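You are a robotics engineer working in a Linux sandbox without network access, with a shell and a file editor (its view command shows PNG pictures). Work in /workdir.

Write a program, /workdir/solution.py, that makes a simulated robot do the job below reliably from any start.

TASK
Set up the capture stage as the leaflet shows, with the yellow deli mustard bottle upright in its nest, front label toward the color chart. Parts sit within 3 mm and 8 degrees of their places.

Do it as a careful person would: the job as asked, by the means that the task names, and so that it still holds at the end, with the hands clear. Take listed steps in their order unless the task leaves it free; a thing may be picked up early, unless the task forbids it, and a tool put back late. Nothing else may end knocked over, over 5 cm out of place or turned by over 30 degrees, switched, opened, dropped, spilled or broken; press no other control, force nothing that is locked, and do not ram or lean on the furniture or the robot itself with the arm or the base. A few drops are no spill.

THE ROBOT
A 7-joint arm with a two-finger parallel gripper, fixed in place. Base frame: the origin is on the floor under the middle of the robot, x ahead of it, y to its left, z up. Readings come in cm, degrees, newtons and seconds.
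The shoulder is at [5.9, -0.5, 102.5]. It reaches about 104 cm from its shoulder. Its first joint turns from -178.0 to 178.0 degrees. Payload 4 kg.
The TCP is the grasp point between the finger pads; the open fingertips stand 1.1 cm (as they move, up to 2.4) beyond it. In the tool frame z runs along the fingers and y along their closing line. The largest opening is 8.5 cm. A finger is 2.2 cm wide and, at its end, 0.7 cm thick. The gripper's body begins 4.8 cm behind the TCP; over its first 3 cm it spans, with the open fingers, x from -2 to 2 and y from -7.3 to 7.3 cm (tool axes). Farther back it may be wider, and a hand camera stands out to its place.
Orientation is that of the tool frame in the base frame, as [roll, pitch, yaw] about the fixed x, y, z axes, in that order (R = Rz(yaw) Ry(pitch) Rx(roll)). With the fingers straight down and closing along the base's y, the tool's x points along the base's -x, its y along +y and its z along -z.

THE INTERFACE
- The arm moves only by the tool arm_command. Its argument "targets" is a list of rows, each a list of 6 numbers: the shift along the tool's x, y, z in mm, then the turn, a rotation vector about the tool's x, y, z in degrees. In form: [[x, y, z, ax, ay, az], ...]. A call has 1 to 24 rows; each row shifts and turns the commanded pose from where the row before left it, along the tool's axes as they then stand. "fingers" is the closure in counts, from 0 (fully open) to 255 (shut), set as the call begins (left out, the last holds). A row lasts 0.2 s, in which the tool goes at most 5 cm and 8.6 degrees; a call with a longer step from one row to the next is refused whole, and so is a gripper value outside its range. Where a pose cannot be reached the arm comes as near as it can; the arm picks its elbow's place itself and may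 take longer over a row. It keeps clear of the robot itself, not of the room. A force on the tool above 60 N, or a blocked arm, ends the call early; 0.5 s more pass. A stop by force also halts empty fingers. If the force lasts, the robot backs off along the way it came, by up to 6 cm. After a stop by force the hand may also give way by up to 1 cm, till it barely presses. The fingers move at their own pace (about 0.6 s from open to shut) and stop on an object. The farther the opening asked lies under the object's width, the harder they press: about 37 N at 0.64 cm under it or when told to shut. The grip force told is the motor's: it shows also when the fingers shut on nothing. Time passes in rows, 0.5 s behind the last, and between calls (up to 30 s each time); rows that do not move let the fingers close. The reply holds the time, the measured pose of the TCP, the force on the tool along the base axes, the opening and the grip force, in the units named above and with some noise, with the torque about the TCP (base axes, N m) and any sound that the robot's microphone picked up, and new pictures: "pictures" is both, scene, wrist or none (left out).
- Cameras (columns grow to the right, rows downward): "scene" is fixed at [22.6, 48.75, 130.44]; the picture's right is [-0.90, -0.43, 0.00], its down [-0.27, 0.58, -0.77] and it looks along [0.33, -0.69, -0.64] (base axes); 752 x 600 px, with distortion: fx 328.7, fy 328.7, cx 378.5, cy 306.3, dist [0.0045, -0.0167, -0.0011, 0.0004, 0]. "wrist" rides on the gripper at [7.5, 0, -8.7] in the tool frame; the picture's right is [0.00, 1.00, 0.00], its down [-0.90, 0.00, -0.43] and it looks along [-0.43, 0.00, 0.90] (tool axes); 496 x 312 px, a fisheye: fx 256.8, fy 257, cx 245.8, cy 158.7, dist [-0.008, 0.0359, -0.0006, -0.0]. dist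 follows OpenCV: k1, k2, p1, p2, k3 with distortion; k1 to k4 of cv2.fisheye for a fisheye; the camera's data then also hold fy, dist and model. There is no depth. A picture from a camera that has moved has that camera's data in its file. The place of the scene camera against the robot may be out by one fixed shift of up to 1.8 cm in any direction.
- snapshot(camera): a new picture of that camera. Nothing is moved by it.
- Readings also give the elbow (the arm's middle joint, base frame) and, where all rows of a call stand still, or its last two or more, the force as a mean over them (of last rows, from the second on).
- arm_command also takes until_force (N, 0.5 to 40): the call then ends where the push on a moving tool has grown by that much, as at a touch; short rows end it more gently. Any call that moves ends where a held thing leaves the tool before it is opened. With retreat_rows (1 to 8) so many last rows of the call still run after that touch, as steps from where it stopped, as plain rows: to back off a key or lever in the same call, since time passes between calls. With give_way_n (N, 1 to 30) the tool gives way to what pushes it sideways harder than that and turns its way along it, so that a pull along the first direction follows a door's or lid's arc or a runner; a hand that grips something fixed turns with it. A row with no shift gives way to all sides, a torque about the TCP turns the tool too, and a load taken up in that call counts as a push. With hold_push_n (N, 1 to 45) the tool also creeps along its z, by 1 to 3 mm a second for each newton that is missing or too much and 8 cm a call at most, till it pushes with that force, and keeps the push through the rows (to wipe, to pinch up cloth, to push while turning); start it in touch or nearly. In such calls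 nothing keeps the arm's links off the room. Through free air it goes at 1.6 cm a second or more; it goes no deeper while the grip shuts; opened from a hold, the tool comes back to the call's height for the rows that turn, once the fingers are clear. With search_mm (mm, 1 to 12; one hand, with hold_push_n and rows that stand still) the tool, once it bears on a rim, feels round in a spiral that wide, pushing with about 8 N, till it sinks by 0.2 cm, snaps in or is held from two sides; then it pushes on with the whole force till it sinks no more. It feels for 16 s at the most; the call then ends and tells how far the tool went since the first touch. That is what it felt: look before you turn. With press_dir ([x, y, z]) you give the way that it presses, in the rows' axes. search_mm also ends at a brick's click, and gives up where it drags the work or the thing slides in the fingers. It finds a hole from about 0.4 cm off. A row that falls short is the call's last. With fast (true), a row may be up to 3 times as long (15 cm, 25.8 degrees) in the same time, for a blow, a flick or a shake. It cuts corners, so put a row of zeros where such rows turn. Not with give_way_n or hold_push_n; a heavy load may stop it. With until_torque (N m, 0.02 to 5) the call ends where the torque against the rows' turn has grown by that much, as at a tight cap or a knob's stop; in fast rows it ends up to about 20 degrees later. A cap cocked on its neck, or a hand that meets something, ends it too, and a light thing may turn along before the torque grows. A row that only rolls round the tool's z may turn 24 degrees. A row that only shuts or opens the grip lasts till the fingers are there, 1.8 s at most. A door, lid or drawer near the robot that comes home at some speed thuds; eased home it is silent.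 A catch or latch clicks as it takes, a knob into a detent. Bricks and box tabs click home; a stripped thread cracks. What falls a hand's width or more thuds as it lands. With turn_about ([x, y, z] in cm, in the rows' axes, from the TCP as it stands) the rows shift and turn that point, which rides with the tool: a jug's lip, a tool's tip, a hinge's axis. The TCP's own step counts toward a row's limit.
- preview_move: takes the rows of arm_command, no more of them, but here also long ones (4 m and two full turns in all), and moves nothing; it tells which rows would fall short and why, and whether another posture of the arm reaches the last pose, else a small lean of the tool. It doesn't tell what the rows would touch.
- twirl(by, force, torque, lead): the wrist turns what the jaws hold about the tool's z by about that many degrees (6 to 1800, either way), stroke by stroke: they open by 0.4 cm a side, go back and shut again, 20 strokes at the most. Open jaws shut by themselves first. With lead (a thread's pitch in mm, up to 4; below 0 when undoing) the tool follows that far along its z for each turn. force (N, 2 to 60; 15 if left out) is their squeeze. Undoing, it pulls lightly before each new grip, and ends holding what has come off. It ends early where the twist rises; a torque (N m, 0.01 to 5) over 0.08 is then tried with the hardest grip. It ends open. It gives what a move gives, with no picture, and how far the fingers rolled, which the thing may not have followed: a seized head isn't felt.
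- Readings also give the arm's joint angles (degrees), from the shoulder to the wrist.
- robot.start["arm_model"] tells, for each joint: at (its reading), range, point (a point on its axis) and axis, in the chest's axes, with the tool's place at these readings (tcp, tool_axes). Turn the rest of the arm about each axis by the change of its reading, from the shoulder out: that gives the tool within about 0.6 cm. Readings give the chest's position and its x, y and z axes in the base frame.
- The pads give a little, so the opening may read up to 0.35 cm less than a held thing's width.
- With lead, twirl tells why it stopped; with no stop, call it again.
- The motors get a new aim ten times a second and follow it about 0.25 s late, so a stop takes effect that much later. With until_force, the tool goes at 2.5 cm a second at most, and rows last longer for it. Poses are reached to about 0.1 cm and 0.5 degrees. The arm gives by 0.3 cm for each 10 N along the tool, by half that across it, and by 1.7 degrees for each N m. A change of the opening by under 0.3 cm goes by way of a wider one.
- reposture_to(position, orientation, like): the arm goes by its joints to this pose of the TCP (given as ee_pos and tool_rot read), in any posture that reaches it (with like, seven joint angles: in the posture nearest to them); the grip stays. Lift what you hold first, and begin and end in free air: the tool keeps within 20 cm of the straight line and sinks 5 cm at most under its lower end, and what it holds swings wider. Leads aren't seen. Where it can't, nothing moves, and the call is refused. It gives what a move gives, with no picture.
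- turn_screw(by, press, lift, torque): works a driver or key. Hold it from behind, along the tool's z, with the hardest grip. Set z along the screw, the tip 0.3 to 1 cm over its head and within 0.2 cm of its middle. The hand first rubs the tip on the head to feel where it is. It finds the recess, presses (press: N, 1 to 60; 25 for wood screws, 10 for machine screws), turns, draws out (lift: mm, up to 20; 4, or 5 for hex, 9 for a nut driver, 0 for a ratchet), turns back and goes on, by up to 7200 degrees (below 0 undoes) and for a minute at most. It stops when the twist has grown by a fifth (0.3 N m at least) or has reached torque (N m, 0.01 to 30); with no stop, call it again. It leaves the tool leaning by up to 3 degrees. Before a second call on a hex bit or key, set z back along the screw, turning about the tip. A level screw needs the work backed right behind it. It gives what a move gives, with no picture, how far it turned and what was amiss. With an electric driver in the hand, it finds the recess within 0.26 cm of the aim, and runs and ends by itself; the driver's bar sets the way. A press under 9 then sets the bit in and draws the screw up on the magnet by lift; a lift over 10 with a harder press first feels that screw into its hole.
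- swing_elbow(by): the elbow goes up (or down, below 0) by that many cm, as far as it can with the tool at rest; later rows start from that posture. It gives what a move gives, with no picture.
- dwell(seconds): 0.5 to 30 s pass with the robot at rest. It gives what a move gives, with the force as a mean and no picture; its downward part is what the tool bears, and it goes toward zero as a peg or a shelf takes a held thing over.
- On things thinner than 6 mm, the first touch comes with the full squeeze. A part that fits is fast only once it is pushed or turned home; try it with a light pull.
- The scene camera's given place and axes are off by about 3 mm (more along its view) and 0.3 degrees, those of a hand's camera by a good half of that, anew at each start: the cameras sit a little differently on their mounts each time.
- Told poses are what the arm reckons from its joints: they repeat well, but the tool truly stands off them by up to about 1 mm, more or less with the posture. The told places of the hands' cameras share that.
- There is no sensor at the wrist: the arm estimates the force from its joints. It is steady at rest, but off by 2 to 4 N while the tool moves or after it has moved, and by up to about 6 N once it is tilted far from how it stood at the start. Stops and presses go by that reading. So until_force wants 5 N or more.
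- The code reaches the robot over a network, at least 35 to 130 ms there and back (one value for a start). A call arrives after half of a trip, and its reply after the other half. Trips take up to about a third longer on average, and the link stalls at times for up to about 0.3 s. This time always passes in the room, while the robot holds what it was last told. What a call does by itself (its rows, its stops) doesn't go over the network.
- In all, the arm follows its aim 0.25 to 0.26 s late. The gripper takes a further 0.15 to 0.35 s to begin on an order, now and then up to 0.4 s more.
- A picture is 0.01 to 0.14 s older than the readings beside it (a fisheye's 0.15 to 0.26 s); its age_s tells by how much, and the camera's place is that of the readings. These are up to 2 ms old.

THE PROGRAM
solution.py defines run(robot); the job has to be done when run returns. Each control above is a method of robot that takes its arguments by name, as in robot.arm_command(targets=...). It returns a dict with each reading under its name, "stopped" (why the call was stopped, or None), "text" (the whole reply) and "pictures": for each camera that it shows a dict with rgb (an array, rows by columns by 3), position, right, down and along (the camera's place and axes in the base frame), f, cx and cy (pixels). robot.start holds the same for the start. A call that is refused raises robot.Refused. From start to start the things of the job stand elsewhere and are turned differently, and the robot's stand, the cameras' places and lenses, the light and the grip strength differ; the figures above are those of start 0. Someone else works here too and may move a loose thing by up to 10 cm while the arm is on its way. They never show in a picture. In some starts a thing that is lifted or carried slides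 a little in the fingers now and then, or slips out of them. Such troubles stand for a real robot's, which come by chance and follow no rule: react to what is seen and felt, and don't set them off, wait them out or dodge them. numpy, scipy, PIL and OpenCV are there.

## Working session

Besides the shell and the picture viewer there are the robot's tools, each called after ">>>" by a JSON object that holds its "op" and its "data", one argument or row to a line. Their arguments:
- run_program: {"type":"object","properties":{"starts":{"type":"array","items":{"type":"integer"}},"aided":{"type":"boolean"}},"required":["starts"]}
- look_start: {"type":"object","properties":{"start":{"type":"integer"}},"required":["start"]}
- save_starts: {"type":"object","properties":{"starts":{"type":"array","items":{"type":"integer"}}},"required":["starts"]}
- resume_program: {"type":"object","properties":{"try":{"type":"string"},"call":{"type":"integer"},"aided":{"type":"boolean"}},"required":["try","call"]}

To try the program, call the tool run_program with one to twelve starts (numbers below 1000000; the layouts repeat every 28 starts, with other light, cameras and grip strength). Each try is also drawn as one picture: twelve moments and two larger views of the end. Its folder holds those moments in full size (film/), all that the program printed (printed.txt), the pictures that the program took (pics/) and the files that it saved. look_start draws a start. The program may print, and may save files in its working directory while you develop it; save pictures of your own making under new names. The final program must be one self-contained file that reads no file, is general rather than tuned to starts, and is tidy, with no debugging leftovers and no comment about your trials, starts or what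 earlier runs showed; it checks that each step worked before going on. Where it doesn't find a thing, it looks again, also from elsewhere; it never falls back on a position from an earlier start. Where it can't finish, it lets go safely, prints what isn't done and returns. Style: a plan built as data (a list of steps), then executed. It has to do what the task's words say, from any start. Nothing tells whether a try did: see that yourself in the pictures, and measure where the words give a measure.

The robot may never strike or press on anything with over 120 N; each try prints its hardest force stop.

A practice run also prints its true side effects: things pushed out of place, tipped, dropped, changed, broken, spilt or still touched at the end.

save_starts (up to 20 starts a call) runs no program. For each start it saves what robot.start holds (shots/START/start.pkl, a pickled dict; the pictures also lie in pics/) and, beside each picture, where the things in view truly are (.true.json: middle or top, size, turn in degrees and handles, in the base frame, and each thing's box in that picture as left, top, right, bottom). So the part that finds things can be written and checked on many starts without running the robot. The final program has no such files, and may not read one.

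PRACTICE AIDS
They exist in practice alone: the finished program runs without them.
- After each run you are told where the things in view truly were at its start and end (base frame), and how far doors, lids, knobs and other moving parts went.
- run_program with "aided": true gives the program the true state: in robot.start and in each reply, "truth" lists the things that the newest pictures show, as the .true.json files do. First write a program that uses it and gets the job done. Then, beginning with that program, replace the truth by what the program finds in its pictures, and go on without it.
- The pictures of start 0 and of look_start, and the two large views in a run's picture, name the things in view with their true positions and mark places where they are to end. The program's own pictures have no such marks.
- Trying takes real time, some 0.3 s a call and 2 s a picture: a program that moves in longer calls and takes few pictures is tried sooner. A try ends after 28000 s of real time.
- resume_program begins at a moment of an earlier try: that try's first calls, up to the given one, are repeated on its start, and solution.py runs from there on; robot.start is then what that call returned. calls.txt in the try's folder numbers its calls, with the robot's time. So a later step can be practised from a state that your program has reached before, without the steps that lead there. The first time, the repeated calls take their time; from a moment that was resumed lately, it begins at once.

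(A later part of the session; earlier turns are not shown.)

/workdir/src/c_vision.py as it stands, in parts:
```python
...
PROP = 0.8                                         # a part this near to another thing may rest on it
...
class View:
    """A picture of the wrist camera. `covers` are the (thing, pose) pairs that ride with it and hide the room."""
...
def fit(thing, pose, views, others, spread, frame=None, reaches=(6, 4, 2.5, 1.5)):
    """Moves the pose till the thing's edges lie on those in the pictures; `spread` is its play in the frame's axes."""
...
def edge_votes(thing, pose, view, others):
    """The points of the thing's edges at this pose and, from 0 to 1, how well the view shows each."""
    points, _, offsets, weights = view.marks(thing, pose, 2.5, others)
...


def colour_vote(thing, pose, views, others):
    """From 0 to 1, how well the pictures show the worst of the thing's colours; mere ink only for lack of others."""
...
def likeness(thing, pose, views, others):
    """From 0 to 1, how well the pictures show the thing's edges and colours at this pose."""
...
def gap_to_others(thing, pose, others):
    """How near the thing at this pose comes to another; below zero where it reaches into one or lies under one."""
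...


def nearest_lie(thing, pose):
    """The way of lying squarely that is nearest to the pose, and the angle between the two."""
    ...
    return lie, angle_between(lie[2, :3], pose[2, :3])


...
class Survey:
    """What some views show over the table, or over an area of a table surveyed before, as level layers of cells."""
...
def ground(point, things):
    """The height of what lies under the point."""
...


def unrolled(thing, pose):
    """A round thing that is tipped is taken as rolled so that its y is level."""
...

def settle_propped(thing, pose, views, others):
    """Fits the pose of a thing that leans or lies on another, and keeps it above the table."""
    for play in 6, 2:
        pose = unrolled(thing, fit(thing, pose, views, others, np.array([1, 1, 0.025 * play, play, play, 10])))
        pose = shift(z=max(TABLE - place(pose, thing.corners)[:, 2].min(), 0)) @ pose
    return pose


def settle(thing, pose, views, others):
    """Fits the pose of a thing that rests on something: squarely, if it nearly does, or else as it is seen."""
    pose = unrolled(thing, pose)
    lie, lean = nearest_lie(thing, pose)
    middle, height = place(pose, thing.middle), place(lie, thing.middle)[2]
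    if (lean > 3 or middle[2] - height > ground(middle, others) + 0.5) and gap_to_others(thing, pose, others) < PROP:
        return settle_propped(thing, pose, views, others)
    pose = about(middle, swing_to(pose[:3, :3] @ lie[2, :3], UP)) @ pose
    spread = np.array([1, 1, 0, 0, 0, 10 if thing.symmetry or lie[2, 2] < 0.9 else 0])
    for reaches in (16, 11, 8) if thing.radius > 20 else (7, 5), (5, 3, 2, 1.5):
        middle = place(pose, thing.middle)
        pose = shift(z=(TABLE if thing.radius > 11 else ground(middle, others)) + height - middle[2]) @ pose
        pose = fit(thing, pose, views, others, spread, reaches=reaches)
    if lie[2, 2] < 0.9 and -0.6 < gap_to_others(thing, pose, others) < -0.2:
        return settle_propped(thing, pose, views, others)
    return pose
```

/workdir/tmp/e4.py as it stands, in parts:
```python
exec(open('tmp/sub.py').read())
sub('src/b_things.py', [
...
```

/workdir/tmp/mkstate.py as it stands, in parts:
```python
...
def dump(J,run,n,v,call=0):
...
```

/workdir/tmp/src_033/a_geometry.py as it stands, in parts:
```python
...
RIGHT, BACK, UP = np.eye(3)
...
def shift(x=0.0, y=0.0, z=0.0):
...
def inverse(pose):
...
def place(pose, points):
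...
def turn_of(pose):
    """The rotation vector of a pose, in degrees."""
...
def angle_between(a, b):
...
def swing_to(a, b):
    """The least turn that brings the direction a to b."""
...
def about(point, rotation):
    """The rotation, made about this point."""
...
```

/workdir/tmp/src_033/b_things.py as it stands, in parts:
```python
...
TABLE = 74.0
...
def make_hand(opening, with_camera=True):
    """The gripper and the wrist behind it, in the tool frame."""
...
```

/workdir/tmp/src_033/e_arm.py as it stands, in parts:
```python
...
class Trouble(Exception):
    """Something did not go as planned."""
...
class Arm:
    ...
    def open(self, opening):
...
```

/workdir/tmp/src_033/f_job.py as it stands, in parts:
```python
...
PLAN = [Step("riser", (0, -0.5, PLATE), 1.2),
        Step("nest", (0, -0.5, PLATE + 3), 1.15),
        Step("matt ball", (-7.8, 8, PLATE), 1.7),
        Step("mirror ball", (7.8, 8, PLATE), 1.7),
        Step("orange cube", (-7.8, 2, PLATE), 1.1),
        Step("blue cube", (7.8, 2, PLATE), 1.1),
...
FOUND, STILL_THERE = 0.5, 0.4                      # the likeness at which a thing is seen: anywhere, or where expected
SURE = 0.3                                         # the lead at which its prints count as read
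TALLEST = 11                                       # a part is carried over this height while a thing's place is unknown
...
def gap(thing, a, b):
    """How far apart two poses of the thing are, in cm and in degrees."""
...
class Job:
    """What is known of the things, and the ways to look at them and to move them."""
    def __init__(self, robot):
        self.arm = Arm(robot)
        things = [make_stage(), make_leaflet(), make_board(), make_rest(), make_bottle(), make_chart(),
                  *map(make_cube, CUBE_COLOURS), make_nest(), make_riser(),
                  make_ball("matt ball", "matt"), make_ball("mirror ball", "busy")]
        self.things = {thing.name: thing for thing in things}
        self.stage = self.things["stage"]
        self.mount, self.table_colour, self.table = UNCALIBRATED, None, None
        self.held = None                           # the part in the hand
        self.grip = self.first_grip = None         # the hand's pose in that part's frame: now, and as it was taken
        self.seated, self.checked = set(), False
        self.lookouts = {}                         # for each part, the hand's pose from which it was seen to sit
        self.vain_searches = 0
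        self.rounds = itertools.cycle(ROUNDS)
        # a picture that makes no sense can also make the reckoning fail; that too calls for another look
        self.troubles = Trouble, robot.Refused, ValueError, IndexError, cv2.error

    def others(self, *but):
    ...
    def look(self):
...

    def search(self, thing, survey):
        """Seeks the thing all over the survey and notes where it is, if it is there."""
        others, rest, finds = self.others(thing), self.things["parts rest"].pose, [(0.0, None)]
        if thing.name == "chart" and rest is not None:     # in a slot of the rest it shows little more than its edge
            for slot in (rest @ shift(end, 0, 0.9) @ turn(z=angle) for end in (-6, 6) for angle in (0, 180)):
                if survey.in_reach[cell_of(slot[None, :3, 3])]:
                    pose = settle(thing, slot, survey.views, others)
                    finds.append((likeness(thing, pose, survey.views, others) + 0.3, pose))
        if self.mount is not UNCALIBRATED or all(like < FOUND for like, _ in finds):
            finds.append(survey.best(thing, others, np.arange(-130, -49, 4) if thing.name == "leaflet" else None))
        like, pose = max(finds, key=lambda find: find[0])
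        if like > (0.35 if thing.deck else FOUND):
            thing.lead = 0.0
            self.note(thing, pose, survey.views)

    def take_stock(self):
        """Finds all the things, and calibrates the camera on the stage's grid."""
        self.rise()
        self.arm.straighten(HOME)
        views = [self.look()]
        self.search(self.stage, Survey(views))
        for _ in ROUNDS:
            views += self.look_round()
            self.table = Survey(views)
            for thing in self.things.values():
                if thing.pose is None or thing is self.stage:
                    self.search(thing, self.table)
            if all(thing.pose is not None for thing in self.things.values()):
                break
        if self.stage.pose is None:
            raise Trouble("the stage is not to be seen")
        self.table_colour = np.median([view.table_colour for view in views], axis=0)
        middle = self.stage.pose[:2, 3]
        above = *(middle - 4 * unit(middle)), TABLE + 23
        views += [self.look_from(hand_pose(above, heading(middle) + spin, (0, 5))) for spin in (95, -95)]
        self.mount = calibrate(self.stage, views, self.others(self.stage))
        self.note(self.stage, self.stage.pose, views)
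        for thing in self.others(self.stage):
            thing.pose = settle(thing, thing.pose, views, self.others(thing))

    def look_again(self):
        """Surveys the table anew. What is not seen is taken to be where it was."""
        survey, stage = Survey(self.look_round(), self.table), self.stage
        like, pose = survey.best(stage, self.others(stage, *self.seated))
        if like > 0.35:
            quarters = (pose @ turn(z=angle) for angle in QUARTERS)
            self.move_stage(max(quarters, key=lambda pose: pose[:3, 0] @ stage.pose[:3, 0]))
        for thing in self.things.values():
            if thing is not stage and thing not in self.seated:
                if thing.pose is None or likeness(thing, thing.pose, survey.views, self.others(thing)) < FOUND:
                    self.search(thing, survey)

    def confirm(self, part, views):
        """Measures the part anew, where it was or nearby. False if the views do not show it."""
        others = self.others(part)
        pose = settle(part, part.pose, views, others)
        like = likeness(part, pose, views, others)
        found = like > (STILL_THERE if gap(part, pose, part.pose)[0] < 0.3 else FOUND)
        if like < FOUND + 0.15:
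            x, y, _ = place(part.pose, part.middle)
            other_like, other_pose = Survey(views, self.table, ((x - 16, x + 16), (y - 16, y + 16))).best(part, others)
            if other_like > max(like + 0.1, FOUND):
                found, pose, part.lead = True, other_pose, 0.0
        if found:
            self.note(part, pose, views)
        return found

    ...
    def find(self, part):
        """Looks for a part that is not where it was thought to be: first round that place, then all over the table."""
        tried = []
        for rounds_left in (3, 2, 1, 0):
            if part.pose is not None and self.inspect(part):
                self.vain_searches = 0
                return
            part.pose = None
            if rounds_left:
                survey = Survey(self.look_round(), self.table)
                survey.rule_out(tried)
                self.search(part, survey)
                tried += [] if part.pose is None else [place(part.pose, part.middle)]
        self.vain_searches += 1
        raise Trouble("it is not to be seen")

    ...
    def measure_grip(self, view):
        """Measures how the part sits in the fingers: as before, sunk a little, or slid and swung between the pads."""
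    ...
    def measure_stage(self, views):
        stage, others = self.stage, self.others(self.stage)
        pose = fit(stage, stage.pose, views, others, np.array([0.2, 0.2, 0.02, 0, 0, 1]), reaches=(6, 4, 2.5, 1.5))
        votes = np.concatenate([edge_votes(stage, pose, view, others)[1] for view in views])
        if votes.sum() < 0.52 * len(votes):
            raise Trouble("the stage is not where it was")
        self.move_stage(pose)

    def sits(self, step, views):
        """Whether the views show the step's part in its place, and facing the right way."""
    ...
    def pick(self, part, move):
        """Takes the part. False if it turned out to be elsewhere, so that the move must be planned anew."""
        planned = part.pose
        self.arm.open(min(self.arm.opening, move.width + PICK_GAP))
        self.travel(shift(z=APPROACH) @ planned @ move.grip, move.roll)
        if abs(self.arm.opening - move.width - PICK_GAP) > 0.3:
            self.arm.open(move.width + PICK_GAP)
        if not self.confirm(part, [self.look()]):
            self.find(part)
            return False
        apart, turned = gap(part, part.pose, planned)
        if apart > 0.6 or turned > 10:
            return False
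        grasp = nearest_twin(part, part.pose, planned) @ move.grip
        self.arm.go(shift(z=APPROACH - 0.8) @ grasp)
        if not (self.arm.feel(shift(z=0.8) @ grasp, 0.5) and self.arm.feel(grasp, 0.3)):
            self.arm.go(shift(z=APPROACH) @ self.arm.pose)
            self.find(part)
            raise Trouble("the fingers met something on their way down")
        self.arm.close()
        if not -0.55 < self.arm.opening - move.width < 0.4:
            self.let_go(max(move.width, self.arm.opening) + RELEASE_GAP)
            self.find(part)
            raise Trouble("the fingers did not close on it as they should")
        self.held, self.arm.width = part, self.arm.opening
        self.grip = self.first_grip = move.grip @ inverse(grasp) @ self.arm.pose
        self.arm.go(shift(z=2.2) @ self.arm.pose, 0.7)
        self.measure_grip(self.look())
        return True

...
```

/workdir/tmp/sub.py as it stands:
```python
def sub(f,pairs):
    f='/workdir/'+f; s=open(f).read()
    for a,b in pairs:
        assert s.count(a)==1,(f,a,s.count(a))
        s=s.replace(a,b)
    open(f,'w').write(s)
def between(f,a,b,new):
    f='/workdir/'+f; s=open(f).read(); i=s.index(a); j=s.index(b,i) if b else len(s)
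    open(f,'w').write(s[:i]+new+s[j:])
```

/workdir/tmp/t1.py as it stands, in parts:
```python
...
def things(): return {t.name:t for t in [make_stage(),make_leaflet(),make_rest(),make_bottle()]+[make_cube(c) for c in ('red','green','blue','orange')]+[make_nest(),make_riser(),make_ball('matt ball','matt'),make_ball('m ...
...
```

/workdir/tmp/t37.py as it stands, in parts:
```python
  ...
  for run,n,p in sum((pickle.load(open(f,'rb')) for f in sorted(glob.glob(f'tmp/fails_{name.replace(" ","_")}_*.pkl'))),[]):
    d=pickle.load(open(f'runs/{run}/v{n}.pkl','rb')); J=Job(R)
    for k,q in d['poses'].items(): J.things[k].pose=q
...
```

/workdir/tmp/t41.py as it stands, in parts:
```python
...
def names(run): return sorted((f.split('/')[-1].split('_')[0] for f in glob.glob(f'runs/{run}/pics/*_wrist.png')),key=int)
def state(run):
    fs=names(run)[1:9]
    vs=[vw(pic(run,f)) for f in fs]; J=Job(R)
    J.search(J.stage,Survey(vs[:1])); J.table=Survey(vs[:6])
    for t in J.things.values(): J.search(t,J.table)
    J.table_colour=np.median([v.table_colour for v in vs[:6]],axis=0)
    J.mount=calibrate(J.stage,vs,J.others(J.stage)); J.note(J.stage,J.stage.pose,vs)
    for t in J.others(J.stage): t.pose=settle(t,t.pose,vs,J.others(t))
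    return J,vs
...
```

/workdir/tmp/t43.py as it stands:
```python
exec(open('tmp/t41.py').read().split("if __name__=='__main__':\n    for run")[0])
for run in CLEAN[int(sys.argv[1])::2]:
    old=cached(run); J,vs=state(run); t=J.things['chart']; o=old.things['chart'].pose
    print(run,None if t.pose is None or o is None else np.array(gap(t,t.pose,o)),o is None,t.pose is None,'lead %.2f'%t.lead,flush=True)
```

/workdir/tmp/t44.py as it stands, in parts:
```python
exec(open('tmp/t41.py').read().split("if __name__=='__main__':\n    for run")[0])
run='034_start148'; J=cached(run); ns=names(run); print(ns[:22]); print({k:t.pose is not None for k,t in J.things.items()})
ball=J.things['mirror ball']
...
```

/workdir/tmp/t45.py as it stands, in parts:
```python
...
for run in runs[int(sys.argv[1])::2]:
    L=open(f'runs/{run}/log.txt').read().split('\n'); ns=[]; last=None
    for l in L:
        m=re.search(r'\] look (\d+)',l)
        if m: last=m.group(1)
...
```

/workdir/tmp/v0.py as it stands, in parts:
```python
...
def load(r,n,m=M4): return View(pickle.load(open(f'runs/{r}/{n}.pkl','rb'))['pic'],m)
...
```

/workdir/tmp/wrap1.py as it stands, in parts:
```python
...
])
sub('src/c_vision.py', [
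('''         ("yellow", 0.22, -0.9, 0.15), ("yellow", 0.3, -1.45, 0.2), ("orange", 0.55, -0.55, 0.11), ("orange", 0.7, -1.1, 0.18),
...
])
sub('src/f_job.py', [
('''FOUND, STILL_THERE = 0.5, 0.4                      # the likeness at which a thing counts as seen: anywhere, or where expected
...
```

```bash
cd /workdir && python3 - <<'E'
exec(open('tmp/sub.py').read())
sub('tmp/t41.py',[('''    fs=names(run)[1:9]
''','''    fs=names(run)[1:15]
    zs=[json.load(open(f'runs/{run}/pics/{f}_wrist.json'))['position'][2] for f in fs]
    n=6 if zs[6]<110 else 12; fs=fs[:n+2]
'''),('J.table=Survey(vs[:6])','J.table=Survey(vs[:n])'),('for v in vs[:6]]','for v in vs[:n]]')])
E
rm tmp/st_034_start148.pkl; python3 -W ignore tmp/t44.py | tail -7; python3 -W ignore tmp/t46.py | grep -v landing;  python3 -W ignore - <<'E'
import sys; sys.argv=['x','0']
exec(open('/workdir/tmp/t45.py').read().split("runs=[r.split")[0])
print(J.mount[:3,3],turn_of(J.mount))
E
```

```text
{'stage': True, 'leaflet': True, 'marker board': True, 'parts rest': True, 'bottle': True, 'chart': True, 'red cube': True, 'green cube': True, 'blue cube': True, 'orange cube': True, 'nest': True, 'riser': True, 'matt ball': True, 'mirror ball': True}
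close 0.43412503437693684 [73.74 -4.34 76.02] 92.68266656592753
140,142,144,147,149 best 0.60 [73.54 -4.3  75.93] | true: like 0.60 edges 0.76 {'busy': 0.67, 'black': 0.64} True
153,155,157,159,162,164 best 0.58 [73.87 -4.24 75.93] | true: like 0.58 edges 0.72 {'busy': 0.69, 'black': 0.76} True
168,170,172,174,176 best 0.55 [73.45 -4.33 75.96] | true: like 0.54 edges 0.70 {'busy': 0.64, 'black': 0.63} True
182,184,186,189,191,193 best 0.63 [73.67 -4.26 75.9 ] | true: like 0.63 edges 0.76 {'busy': 0.71, 'black': 0.77} True
197,199,201,203,205 best 0.60 [73.63 -4.31 75.92] | true: like 0.60 edges 0.75 {'busy': 0.71, 'black': 0.67} True
[{'name': 'mirror reference ball', 'centre': [73.7, -4.2, 75.9], 'size': [3.8, 3.8, 9.8], 'yaw': 91.0, 'tilt': 90, 'foot_top_z': [73.8, 78.0], 'box': [496, 151, 532, 186]}]
best [73.74 -4.34 76.02] head 2 tilt 92.7 like 0.43 edges 0.56 {'busy': 0.62, 'black': 0.7} gap 0.33 True
free [73.78 -4.26 75.84] head 1 tilt 90.7 like 0.52 edges 0.66 {'busy': 0.63, 'black': 0.86} gap 0.03 True
free [73.77 -4.26 75.83] head 1 tilt 90.8 like 0.52 edges 0.67 {'busy': 0.63, 'black': 0.86} gap 0.02 True
free [73.77 -4.26 75.83] head 1 tilt 90.7 like 0.52 edges 0.66 {'busy': 0.63, 'black': 0.86} gap 0.02 True
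settled [73.77 -4.28 75.88] head 1 tilt 90.3 like 0.50 edges 0.65 {'busy': 0.62, 'black': 0.85} gap 0.04 True
far [73.53 -4.32 75.91] head -1 tilt 90.8 like 0.59 edges 0.75 {'busy': 0.66, 'black': 0.64} gap 0.10 True
far [73.89 -4.24 75.87] head 1 tilt 90.0 like 0.58 edges 0.72 {'busy': 0.69, 'black': 0.77} gap 0.01 True
far [73.42 -4.34 75.96] head -2 tilt 91.6 like 0.54 edges 0.70 {'busy': 0.64, 'black': 0.63} gap 0.20 True
far [73.58 -4.31 75.91] head -1 tilt 90.7 like 0.59 edges 0.74 {'busy': 0.71, 'black': 0.67} gap 0.09 True
034_start148 375 true 0.56 beside 0.36 n 305 | false [0.33 0.19 0.33 0.42 0.34 0.34 0.17] lead [-0.04  0.01  0.04  0.16 -0.02  0.15 -0.02]
034_start148 377 true 0.50 beside 0.30 n 225 | false [0.28 0.24 0.36 0.5  0.27 0.09 0.11 0.2 ] lead [ 0.07 -0.05  0.14  0.3   0.02 -0.01  0.    0.04]
034_start148 402 true 0.60 beside 0.35 n 338 | false [0.22 0.43 0.27 0.3  0.25 0.53 0.15 0.59] lead [ 0.04  0.17 -0.05  0.09 -0.03  0.21  0.01  0.28]
034_start148 404 true 0.49 beside 0.32 n 223 | false [0.24 0.34 0.24 0.29 0.17 0.15 0.21 0.19] lead [ 0.02  0.02 -0.01  0.07 -0.03 -0.06  0.03 -0.08]
034_start148 442 true 0.55 beside 0.38 n 332 | false [0.34 0.34 0.35 0.3  0.46 0.34 0.32] lead [ 0.05  0.    0.04 -0.    0.17  0.08  0.06]
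034_start148 444 true 0.52 beside 0.30 n 221 | false [0.31 0.36 0.37 0.31 0.3  0.22 0.27 0.33] lead [0.15 0.18 0.22 0.09 0.11 0.04 0.05 0.07]
[ 0.17  0.04 -0.01] [ 0.01  0.07 -0.02]
```

```bash
cd /workdir && python3 - <<'E'
exec(open('tmp/sub.py').read())
between('src/c_vision.py','def settle_propped(',None,'''def settle(thing, pose, views, others):
    """Fits the pose of a thing that rests on something: squarely, if it nearly does, or else as it is seen."""
    def propped(pose, tilt):
        return unrolled(thing, fit(thing, pose, views, others, np.array([1, 1, tilt / 20, tilt, tilt, 10])))

    pose = unrolled(thing, pose)
    lie, lean = nearest_lie(thing, pose)
    middle, height = place(pose, thing.middle), place(lie, thing.middle)[2]
    if (lean > 3 or middle[2] - height > ground(middle, others) + 0.5) and gap_to_others(thing, pose, others) < PROP:
        return propped(pose, 3)
    pose = about(middle, swing_to(pose[:3, :3] @ lie[2, :3], UP)) @ pose
    spread = np.array([1, 1, 0, 0, 0, 10 if thing.symmetry or lie[2, 2] < 0.9 else 0])
    for reaches in (16, 11, 8) if thing.radius > 20 else (7, 5), (5, 3, 2, 1.5):
        middle = place(pose, thing.middle)
        pose = shift(z=(TABLE if thing.radius > 11 else ground(middle, others)) + height - middle[2]) @ pose
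        pose = fit(thing, pose, views, others, spread, reaches=reaches)
    if lie[2, 2] < 0.9 and -0.6 < gap_to_others(thing, pose, others) < -0.2:    # one end lies on something
        return propped(propped(pose, 8), 3)
    return pose
''')
sub('src/f_job.py',[
('''    def search(self, thing, survey):
''','''    def search(self, thing, survey, enough=FOUND):
'''),
('''        if like > (0.35 if thing.deck else FOUND):
''','''        if like > (FAINT if thing.deck else enough):
'''),
('''        if like > 0.35:
''','''        if like > FAINT:
'''),
('''                self.search(part, survey)
''','''                self.search(part, survey, FAINT)
'''),
('''SURE = 0.3  ''','''FAINT = 0.35                                       # the likeness that is worth a closer look, or enough for a wide thing
SURE = 0.3  '''),
('''        found = like > (STILL_THERE if gap(part, pose, part.pose)[0] < 0.3 else FOUND)
''','''        found = like > (STILL_THERE if len(views) > 2 or gap(part, pose, part.pose)[0] < 0.3 else FOUND)
'''),
('''        if votes.sum() < 0.52 * len(votes):
            raise Trouble("the stage''','''        if votes.sum() < (STILL_THERE if gap(stage, pose, stage.pose)[0] < 0.3 else FOUND) * len(votes):
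            raise Trouble("the stage''')])
E
awk 'length>120 {print FILENAME": "FNR}' src/*.py; python3 -W ignore tmp/t44.py | tail -6
cat > tmp/t47.py <<'E'
import glob,numpy as np,cv2
from PIL import Image
from scipy import ndimage as nd
num=lambda f:int(f.split('/')[-1].split('_')[0])
out=[]
for r in sorted(glob.glob('runs/02[348]_*')+glob.glob('runs/03[0-4]_*')):
    fs=sorted(glob.glob(r+'/pics/*_wrist.png'),key=num)[1:7]; ss=[];ns=[];bs=[]
    for f in fs:
        im=np.array(Image.open(f).convert('RGB')).astype(float); g=im.mean(2)
        a,b=[nd.maximum_filter(nd.gaussian_gradient_magnitude(g,s),3) for s in (0.7,1.5)]
        m=b>np.percentile(b,99); q=np.median(a[m]/b[m])**2
        ss.append(np.sqrt(max((1.5**2-q*0.7**2)/(q-1),0)))
        hp=g-nd.gaussian_filter(g,1.5); flat=b<np.percentile(b,30); ns.append(1.48*np.median(abs(hp[flat]))); bs.append(np.percentile(g,70))
    out.append((np.median(ss),np.median(ns),np.median(bs),r[5:]))
a=np.array([o[:3] for o in out]); print('blur, grain, brightness percentiles\n',np.percentile(a,[0,10,50,90,100],axis=0).round(2))
for o in sorted(out)[-6:]: print('%.2f %.2f %.0f %s'%o)
for o in sorted(out,key=lambda o:o[1]/o[2])[-4:]: print('grainy %.2f %.2f %.0f %s'%o)
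for o in out:
    if o[3][:3] in('023','024'): print('%.2f %.2f %.0f %s'%o)
E
python3 tmp/t47.py
```

```text
src/f_job.py: 32
close 0.4455532570755396 [73.86 -4.61 75.55] 93.79243048900733
140,142,144,147,149 best 0.62 [73.62 -4.33 75.78] | true: like 0.63 edges 0.78 {'busy': 0.68, 'black': 0.7} True
153,155,157,159,162,164 best 0.59 [73.91 -4.23 75.8 ] | true: like 0.58 edges 0.67 {'busy': 0.77, 'black': 0.77} True
168,170,172,174,176 best 0.60 [73.61 -4.41 75.72] | true: like 0.62 edges 0.78 {'busy': 0.66, 'black': 0.69} True
182,184,186,189,191,193 best 0.62 [73.93 -4.25 75.79] | true: like 0.61 edges 0.71 {'busy': 0.78, 'black': 0.78} False
197,199,201,203,205 best 0.62 [73.79 -4.32 75.72] | true: like 0.60 edges 0.73 {'busy': 0.72, 'black': 0.7} True
blur, grain, brightness percentiles
 [[  0.34   0.54 119.17]
 [  0.41   0.63 132.82]
 [  0.59   0.99 153.58]
 [  0.86   1.65 174.7 ]
 [  1.01   2.01 205.5 ]]
0.88 1.34 157 032_start128
0.91 0.94 128 033_start182
0.97 0.76 161 030_start114
0.98 0.65 149 034_start148
0.99 1.67 136 032_start124
1.01 0.54 169 028_start107
grainy 0.80 1.87 145 031_start116
grainy 0.86 1.87 134 028_start104
grainy 0.34 1.76 126 028_start106
grainy 0.67 2.01 143 023_start62
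0.59 0.99 206 023_start47
0.67 1.56 153 023_start56
0.62 1.65 143 023_start57
0.57 0.89 138 023_start58
0.56 0.56 133 023_start59
0.44 0.68 174 023_start60
0.53 1.21 133 023_start61
0.67 2.01 143 023_start62
0.38 0.81 134 024_start64
0.43 0.76 145 024_start66
0.39 1.31 165 024_start76
0.35 0.84 158 024_start77
0.67 0.76 149 024_start78
0.59 0.69 175 024_start79
0.57 0.97 153 024_start82
0.76 0.55 145 024_start83
```

```bash
cd /workdir && python3 - <<'E'
exec(open('tmp/sub.py').read())
sub('src/c_vision.py',[('[1, 1, tilt / 20, tilt, tilt, 10]','[1, 1, 0.15, tilt, tilt, 10]'),
('''    if lie[2, 2] < 0.9 and -0.6 < gap_to_others(thing, pose, others) < -0.2:    # one end lies on something
        return propped(propped(pose, 8), 3)
    return pose
''','''    sunk = -gap_to_others(thing, pose, others) if lie[2, 2] < 0.9 else 0           # one end may lie on something low
    return propped(shift(z=sunk) @ pose, 8) if 0.2 < sunk < 0.6 else pose
''')])
sub('src/f_job.py',[('# the likeness that is worth a closer look, or enough for a wide thing','# a likeness worth a closer look, and enough for a wide thing')])
E
awk 'length>120 {print FILENAME": "FNR}' src/*.py; python3 -W ignore tmp/t44.py | tail -6
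cat > tmp/t48.py <<'E'
# replay the one-view tests of logged runs with the pictures softened to the worst blur and darkened
exec(open('tmp/t41.py').read().split("if __name__=='__main__':\n    for run")[0])
import re,collections
BLUR={'023_start47':.59,'023_start56':.67,'023_start57':.62,'023_start58':.57,'023_start59':.56,'023_start60':.44,'023_start61':.53,'023_start62':.67,'024_start64':.38,'024_start66':.43,'024_start76':.39,'024_start77':.35,'024_start78':.67,'024_start79':.59,'024_start82':.57,'024_start83':.76}
rng=np.random.default_rng(1); GRAIN=float(sys.argv[2])
def load(run,n):
    d=pickle.load(open(f'runs/{run}/v{n}.pkl','rb')); J=Job(R); J.mount=d['mount']
    for k,p in d['poses'].items(): J.things[k].pose=p; J.things[k].lead=d['leads'][k]
    J.seated={J.things[k] for k in d['seated']}
    cov=[(make_hand(round(d['opening'],1),False),d['pose'])]
    if d['held']: J.held=J.things[d['held']]; J.grip=J.first_grip=d['grip']; cov.append((J.held,d['pose']@inverse(d['grip'])))
    p=dict(d['pic']); im=cv2.GaussianBlur(p['rgb'].astype(np.float32),(0,0),np.sqrt(1.05**2-BLUR[run]**2))
    p['rgb']=np.uint8(np.clip(im+rng.normal(0,GRAIN,im.shape)+.5,0,255))
    class A: pose=d['pose']
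    J.arm=A
    return d,J,View(p,d['mount'],cov,d['table'])
res=collections.defaultdict(list)
for run in list(BLUR)[int(sys.argv[1])::2]:
    L=open(f'runs/{run}/log.txt').read().split('\n'); since=[]
    for l in L:
        m=re.search(r'\] look (\d+)',l)
        if m: since=since+[m.group(1)] if since and prev_look else [m.group(1)]; prev_look=True; continue
        prev_look=False
        if len(since)!=1: continue
        if m:=re.search(r'confirm (.*) True',l):
            d,J,v=load(run,since[0]); t=J.things[m.group(1)]; o=J.others(t)
            p=settle(t,t.pose,[v],o)
            if gap(t,p,t.pose)[0]<1 and '.' in l and gap(t,shift(*np.array(re.search(r'True \[(.*?)\]',l).group(1).split(),float)-t.pose[:3,3])@t.pose,t.pose)[0]<0.6: res['confirm '+t.name].append(likeness(t,p,[v],o))
        elif m:=re.search(r'SITS (.*) True',l):
            d,J,v=load(run,since[0]); s=[s for s in PLAN if s.part==m.group(1)][0]; res['sits '+s.part].append(float(J.sits(s,[v])))
        elif '  grip True' in l:
            d,J,v=load(run,since[0]); t=J.held
            try: J.measure_grip(v); res['grip '+t.name].append(edge_votes(t,d['pose']@inverse(J.grip),v,[])[1].mean())
            except Trouble: res['grip '+t.name].append(0)
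        elif '  stage ' in l:
            d,J,v=load(run,since[0]); o=J.others(J.stage); p=fit(J.stage,J.stage.pose,[v],o,np.array([0.2,0.2,0.02,0,0,1]))
            res['stage'].append(edge_votes(J.stage,p,v,o)[1].mean())
pickle.dump(dict(res),open(f'tmp/r48_{sys.argv[1]}.pkl','wb'))
E
cat > tmp/t48s.py <<'E'
import pickle,numpy as np
a,b=[pickle.load(open(f'tmp/r48_{k}.pkl','rb')) for k in '01']
for k in sorted({*a,*b}):
    v=np.sort(a.get(k,[])+b.get(k,[])); print(f'{k:22s} n {len(v):3d} lowest',v[:5].round(2),'median %.2f mean %.2f'%(np.median(v),v.mean()))
E
(OMP_NUM_THREADS=1 python3 -W ignore tmp/t48.py 0 2.5 > tmp/o0.txt 2>&1 & OMP_NUM_THREADS=1 python3 -W ignore tmp/t48.py 1 2.5 > tmp/o1.txt 2>&1; wait); tail -5 tmp/o0.txt tmp/o1.txt; python3 tmp/t48s.py
```

```text
close 0.448545042760267 [73.87 -4.48 75.6 ] 93.3273748817648
140,142,144,147,149 best 0.60 [73.56 -4.3  75.91] | true: like 0.62 edges 0.77 {'busy': 0.69, 'black': 0.68} True
153,155,157,159,162,164 best 0.60 [73.85 -4.36 75.84] | true: like 0.63 edges 0.76 {'busy': 0.73, 'black': 0.78} True
168,170,172,174,176 best 0.57 [73.45 -4.35 75.89] | true: like 0.61 edges 0.77 {'busy': 0.66, 'black': 0.69} True
182,184,186,189,191,193 best 0.63 [73.73 -4.25 75.91] | true: like 0.63 edges 0.75 {'busy': 0.74, 'black': 0.79} True
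197,199,201,203,205 best 0.60 [73.57 -4.3  75.92] | true: like 0.59 edges 0.72 {'busy': 0.73, 'black': 0.71} True
confirm blue cube      n  30 lowest [0.72 0.73 0.74 0.75 0.76] median 0.80 mean 0.81
confirm bottle         n  19 lowest [0.78 0.78 0.8  0.8  0.8 ] median 0.85 mean 0.85
confirm chart          n  22 lowest [0.29 0.3  0.31 0.31 0.38] median 0.72 mean 0.63
confirm green cube     n  19 lowest [0.85 0.87 0.87 0.89 0.89] median 0.92 mean 0.91
confirm matt ball      n  16 lowest [0.83 0.84 0.85 0.87 0.87] median 0.89 mean 0.88
confirm mirror ball    n  24 lowest [0.39 0.4  0.48 0.49 0.49] median 0.56 mean 0.56
confirm nest           n  16 lowest [0.62 0.63 0.64 0.67 0.69] median 0.72 mean 0.72
confirm orange cube    n  30 lowest [0.68 0.68 0.68 0.69 0.69] median 0.73 mean 0.74
confirm red cube       n  16 lowest [0.8  0.88 0.9  0.9  0.9 ] median 0.91 mean 0.90
confirm riser          n  19 lowest [0.55 0.63 0.71 0.72 0.72] median 0.77 mean 0.75
grip blue cube         n  60 lowest [0.8  0.82 0.84 0.86 0.87] median 0.93 mean 0.93
grip bottle            n  50 lowest [0.85 0.85 0.86 0.87 0.9 ] median 0.93 mean 0.93
grip chart             n  55 lowest [0.73 0.78 0.79 0.81 0.81] median 0.89 mean 0.88
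grip green cube        n  48 lowest [0.89 0.91 0.92 0.92 0.94] median 0.98 mean 0.97
grip matt ball         n  48 lowest [0.73 0.73 0.74 0.76 0.76] median 0.88 mean 0.86
grip mirror ball       n  57 lowest [0.56 0.68 0.68 0.7  0.71] median 0.81 mean 0.81
grip nest              n  48 lowest [0.7  0.72 0.73 0.73 0.73] median 0.78 mean 0.78
grip orange cube       n  58 lowest [0.83 0.84 0.85 0.87 0.88] median 0.92 mean 0.93
grip red cube          n  48 lowest [0.84 0.86 0.86 0.87 0.87] median 0.93 mean 0.92
grip riser             n  54 lowest [0.71 0.71 0.74 0.74 0.76] median 0.82 mean 0.82
sits blue cube         n  16 lowest [1. 1. 1. 1. 1.] median 1.00 mean 1.00
sits bottle            n  16 lowest [1. 1. 1. 1. 1.] median 1.00 mean 1.00
sits chart             n  16 lowest [1. 1. 1. 1. 1.] median 1.00 mean 1.00
sits green cube        n  16 lowest [1. 1. 1. 1. 1.] median 1.00 mean 1.00
sits matt ball         n  16 lowest [1. 1. 1. 1. 1.] median 1.00 mean 1.00
sits mirror ball       n  16 lowest [1. 1. 1. 1. 1.] median 1.00 mean 1.00
sits nest              n  16 lowest [1. 1. 1. 1. 1.] median 1.00 mean 1.00
sits orange cube       n  16 lowest [1. 1. 1. 1. 1.] median 1.00 mean 1.00
sits red cube          n  16 lowest [1. 1. 1. 1. 1.] median 1.00 mean 1.00
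sits riser             n  16 lowest [1. 1. 1. 1. 1.] median 1.00 mean 1.00
stage                  n 332 lowest [0.6  0.63 0.64 0.64 0.65] median 0.85 mean 0.83tail: option used in invalid context -- 5
```

```bash
cd /workdir && python3 - <<'E'
s=open('tmp/t48.py').read()
s=s.replace("res['confirm '+t.name].append(likeness(t,p,[v],o))","res['confirm '+t.name].append(likeness(t,p,[v],o)); likeness(t,p,[v],o)<0.5 and print(run,since[0],t.name,'like %.2f edges %.2f colour %.2f tilt %.0f'%(likeness(t,p,[v],o),edge_votes(t,p,v,o)[1].mean(),colour_vote(t,p,[v],o),angle_between(p[:3,2],UP)),'dist %.0f'%np.linalg.norm(v.eye-place(p,t.middle)),'was',re.search(r'like (\\S+)',l).group(1),flush=True)")
open('tmp/t48.py','w').write(s)
E
(OMP_NUM_THREADS=1 python3 -W ignore tmp/t48.py 0 0 > tmp/o0.txt 2>&1 & OMP_NUM_THREADS=1 python3 -W ignore tmp/t48.py 1 0 > tmp/o1.txt 2>&1; wait); sort tmp/o0.txt tmp/o1.txt; python3 tmp/t48s.py | grep -v "sits.*\[1. 1"
```

```text
023_start47 24 mirror ball like 0.47 edges 0.64 colour 0.77 tilt 0 dist 18 was 0.57
023_start56 55 chart like 0.29 edges 0.68 colour 0.45 tilt 0 dist 28 was 0.73
023_start57 24 mirror ball like 0.44 edges 0.61 colour 0.75 tilt 0 dist 19 was 0.51
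023_start58 54 chart like 0.40 edges 0.72 colour 0.57 tilt 0 dist 27 was 0.75
023_start59 24 mirror ball like 0.37 edges 0.48 colour 0.81 tilt 0 dist 19 was 0.46
023_start60 24 mirror ball like 0.35 edges 0.55 colour 0.65 tilt 0 dist 18 was 0.43
023_start61 28 mirror ball like 0.43 edges 0.53 colour 0.86 tilt 0 dist 19 was 0.63
023_start62 54 chart like 0.27 edges 0.66 colour 0.43 tilt 0 dist 27 was 0.75
024_start64 24 mirror ball like 0.46 edges 0.66 colour 0.71 tilt 93 dist 18 was 0.69
024_start64 27 mirror ball like 0.46 edges 0.64 colour 0.73 tilt 83 dist 18 was 0.59
024_start64 28 mirror ball like 0.47 edges 0.64 colour 0.75 tilt 83 dist 18 was 0.68
024_start64 33 mirror ball like 0.47 edges 0.62 colour 0.79 tilt 0 dist 19 was 0.52
024_start77 44 mirror ball like 0.35 edges 0.48 colour 0.75 tilt 0 dist 19 was 0.46
024_start78 24 mirror ball like 0.43 edges 0.58 colour 0.78 tilt 0 dist 19 was 0.58
024_start79 24 mirror ball like 0.46 edges 0.61 colour 0.78 tilt 0 dist 17 was 0.53
024_start79 54 chart like 0.31 edges 0.71 colour 0.46 tilt 0 dist 27 was 0.75
024_start82 60 chart like 0.29 edges 0.67 colour 0.45 tilt 0 dist 27 was 0.75
confirm blue cube      n  30 lowest [0.71 0.71 0.72 0.74 0.74] median 0.80 mean 0.80
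confirm bottle         n  19 lowest [0.78 0.78 0.78 0.78 0.81] median 0.85 mean 0.85
confirm chart          n  22 lowest [0.27 0.29 0.29 0.31 0.4 ] median 0.67 mean 0.59
confirm green cube     n  19 lowest [0.86 0.87 0.87 0.87 0.87] median 0.91 mean 0.91
confirm matt ball      n  16 lowest [0.84 0.84 0.85 0.85 0.87] median 0.90 mean 0.89
confirm mirror ball    n  24 lowest [0.35 0.35 0.37 0.43 0.43] median 0.49 mean 0.51
confirm nest           n  16 lowest [0.62 0.62 0.62 0.65 0.66] median 0.70 mean 0.71
confirm orange cube    n  30 lowest [0.66 0.67 0.68 0.69 0.69] median 0.72 mean 0.74
confirm red cube       n  16 lowest [0.8  0.89 0.9  0.9  0.9 ] median 0.91 mean 0.91
confirm riser          n  19 lowest [0.54 0.63 0.68 0.68 0.7 ] median 0.75 mean 0.73
grip blue cube         n  60 lowest [0.75 0.77 0.83 0.84 0.85] median 0.93 mean 0.92
grip bottle            n  50 lowest [0.85 0.86 0.86 0.88 0.88] median 0.94 mean 0.93
grip chart             n  55 lowest [0.7  0.73 0.75 0.78 0.78] median 0.86 mean 0.85
grip green cube        n  48 lowest [0.88 0.9  0.92 0.93 0.94] median 0.98 mean 0.97
grip matt ball         n  48 lowest [0.63 0.64 0.66 0.68 0.68] median 0.86 mean 0.83
grip mirror ball       n  57 lowest [0.57 0.58 0.64 0.66 0.66] median 0.79 mean 0.78
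grip nest              n  48 lowest [0.66 0.68 0.7  0.7  0.7 ] median 0.74 mean 0.74
grip orange cube       n  58 lowest [0.75 0.83 0.84 0.85 0.87] median 0.92 mean 0.92
grip red cube          n  48 lowest [0.79 0.8  0.83 0.84 0.86] median 0.92 mean 0.92
grip riser             n  54 lowest [0.67 0.68 0.7  0.7  0.71] median 0.79 mean 0.79
sits mirror ball       n  16 lowest [0. 1. 1. 1. 1.] median 1.00 mean 0.94
stage                  n 332 lowest [0.53 0.55 0.56 0.58 0.58] median 0.84 mean 0.81
```

```bash
cd /workdir && python3 - <<'E'
exec(open('tmp/sub.py').read())
sub('src/f_job.py',[
('''        if not self.confirm(part, [self.look()]):
            self.find(part)
            return False
        apart, turned''','''        views = [self.look()]
        if not (self.confirm(part, views)
                or part in self.dim and colour_vote(part, planned, views, self.others(part)) > FOUND):
            self.find(part)
            if gap(part, part.pose, planned)[0] < 0.5:
                self.dim.add(part)
            return False
        apart, turned'''),
('''        self.vain_searches = 0
        self.rounds''','''        self.dim = set()                           # parts whose edges did not show from above, though they were there
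        self.vain_searches = 0
        self.rounds''')])
E
awk 'length>120 {print FILENAME": "FNR}' src/*.py
(OMP_NUM_THREADS=1 python3 -W ignore tmp/t43.py 0 > tmp/o0.txt 2>&1 & OMP_NUM_THREADS=1 python3 -W ignore tmp/t43.py 1 > tmp/o1.txt 2>&1; wait); sort tmp/o0.txt tmp/o1.txt | grep -v '\[0. 0.\] False False'
./build.sh; cp solution.py tmp/solution_035.py; rm -rf tmp/src_035; cp -r src tmp/src_035
```

```text
030_start113 [0.08 0.09] False False lead 0.00
030_start115 [0.41 3.86] False False lead 0.38
032_start128 [0.17 0.97] False False lead 0.00
```

```bash
cd /workdir && python3 - <<'E' > tmp/cases.txt
import re,glob
# three-view inspections of lying or fallen parts in the aided logs
out=[]
for run in sorted(r[5:] for r in glob.glob('runs/02[1-4]_*')):
    L=open(f'runs/{run}/log.txt').read().split('\n'); looks=[]; part=None; got=[]
    for l in L:
        m=re.search(r'\] look (\d+)',l)
        if m: looks.append(m.group(1))
        m=re.search(r'>> inspect (.*)',l)
        if m: looks=[]; part=m.group(1).strip()
        if part and f'confirm {part}' in l and len(looks)==3:
            t=re.search(r'tilt \S+/(\d+)',l)
            if t and int(t.group(1))>10: got.append(f"{run}:{part.split()[0]}:{','.join(looks)}:l")
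            part=None
    out+=got[:2]
print(' '.join(out))
E
wc -w tmp/cases.txt; (SRC=tmp/src_033 OMP_NUM_THREADS=1 python3 -W ignore tmp/t10.py $(cat tmp/cases.txt) > tmp/o2.txt 2>&1 & OMP_NUM_THREADS=1 python3 -W ignore tmp/t10.py $(cat tmp/cases.txt) > tmp/o3.txt 2>&1; wait); sed -i 's/ [0-9.]*s$//' tmp/o2.txt tmp/o3.txt; wc -l tmp/o3.txt; diff tmp/o2.txt tmp/o3.txt | cut -c1-170
```

```text
3 tmp/cases.txt
3 tmp/o3.txt
```

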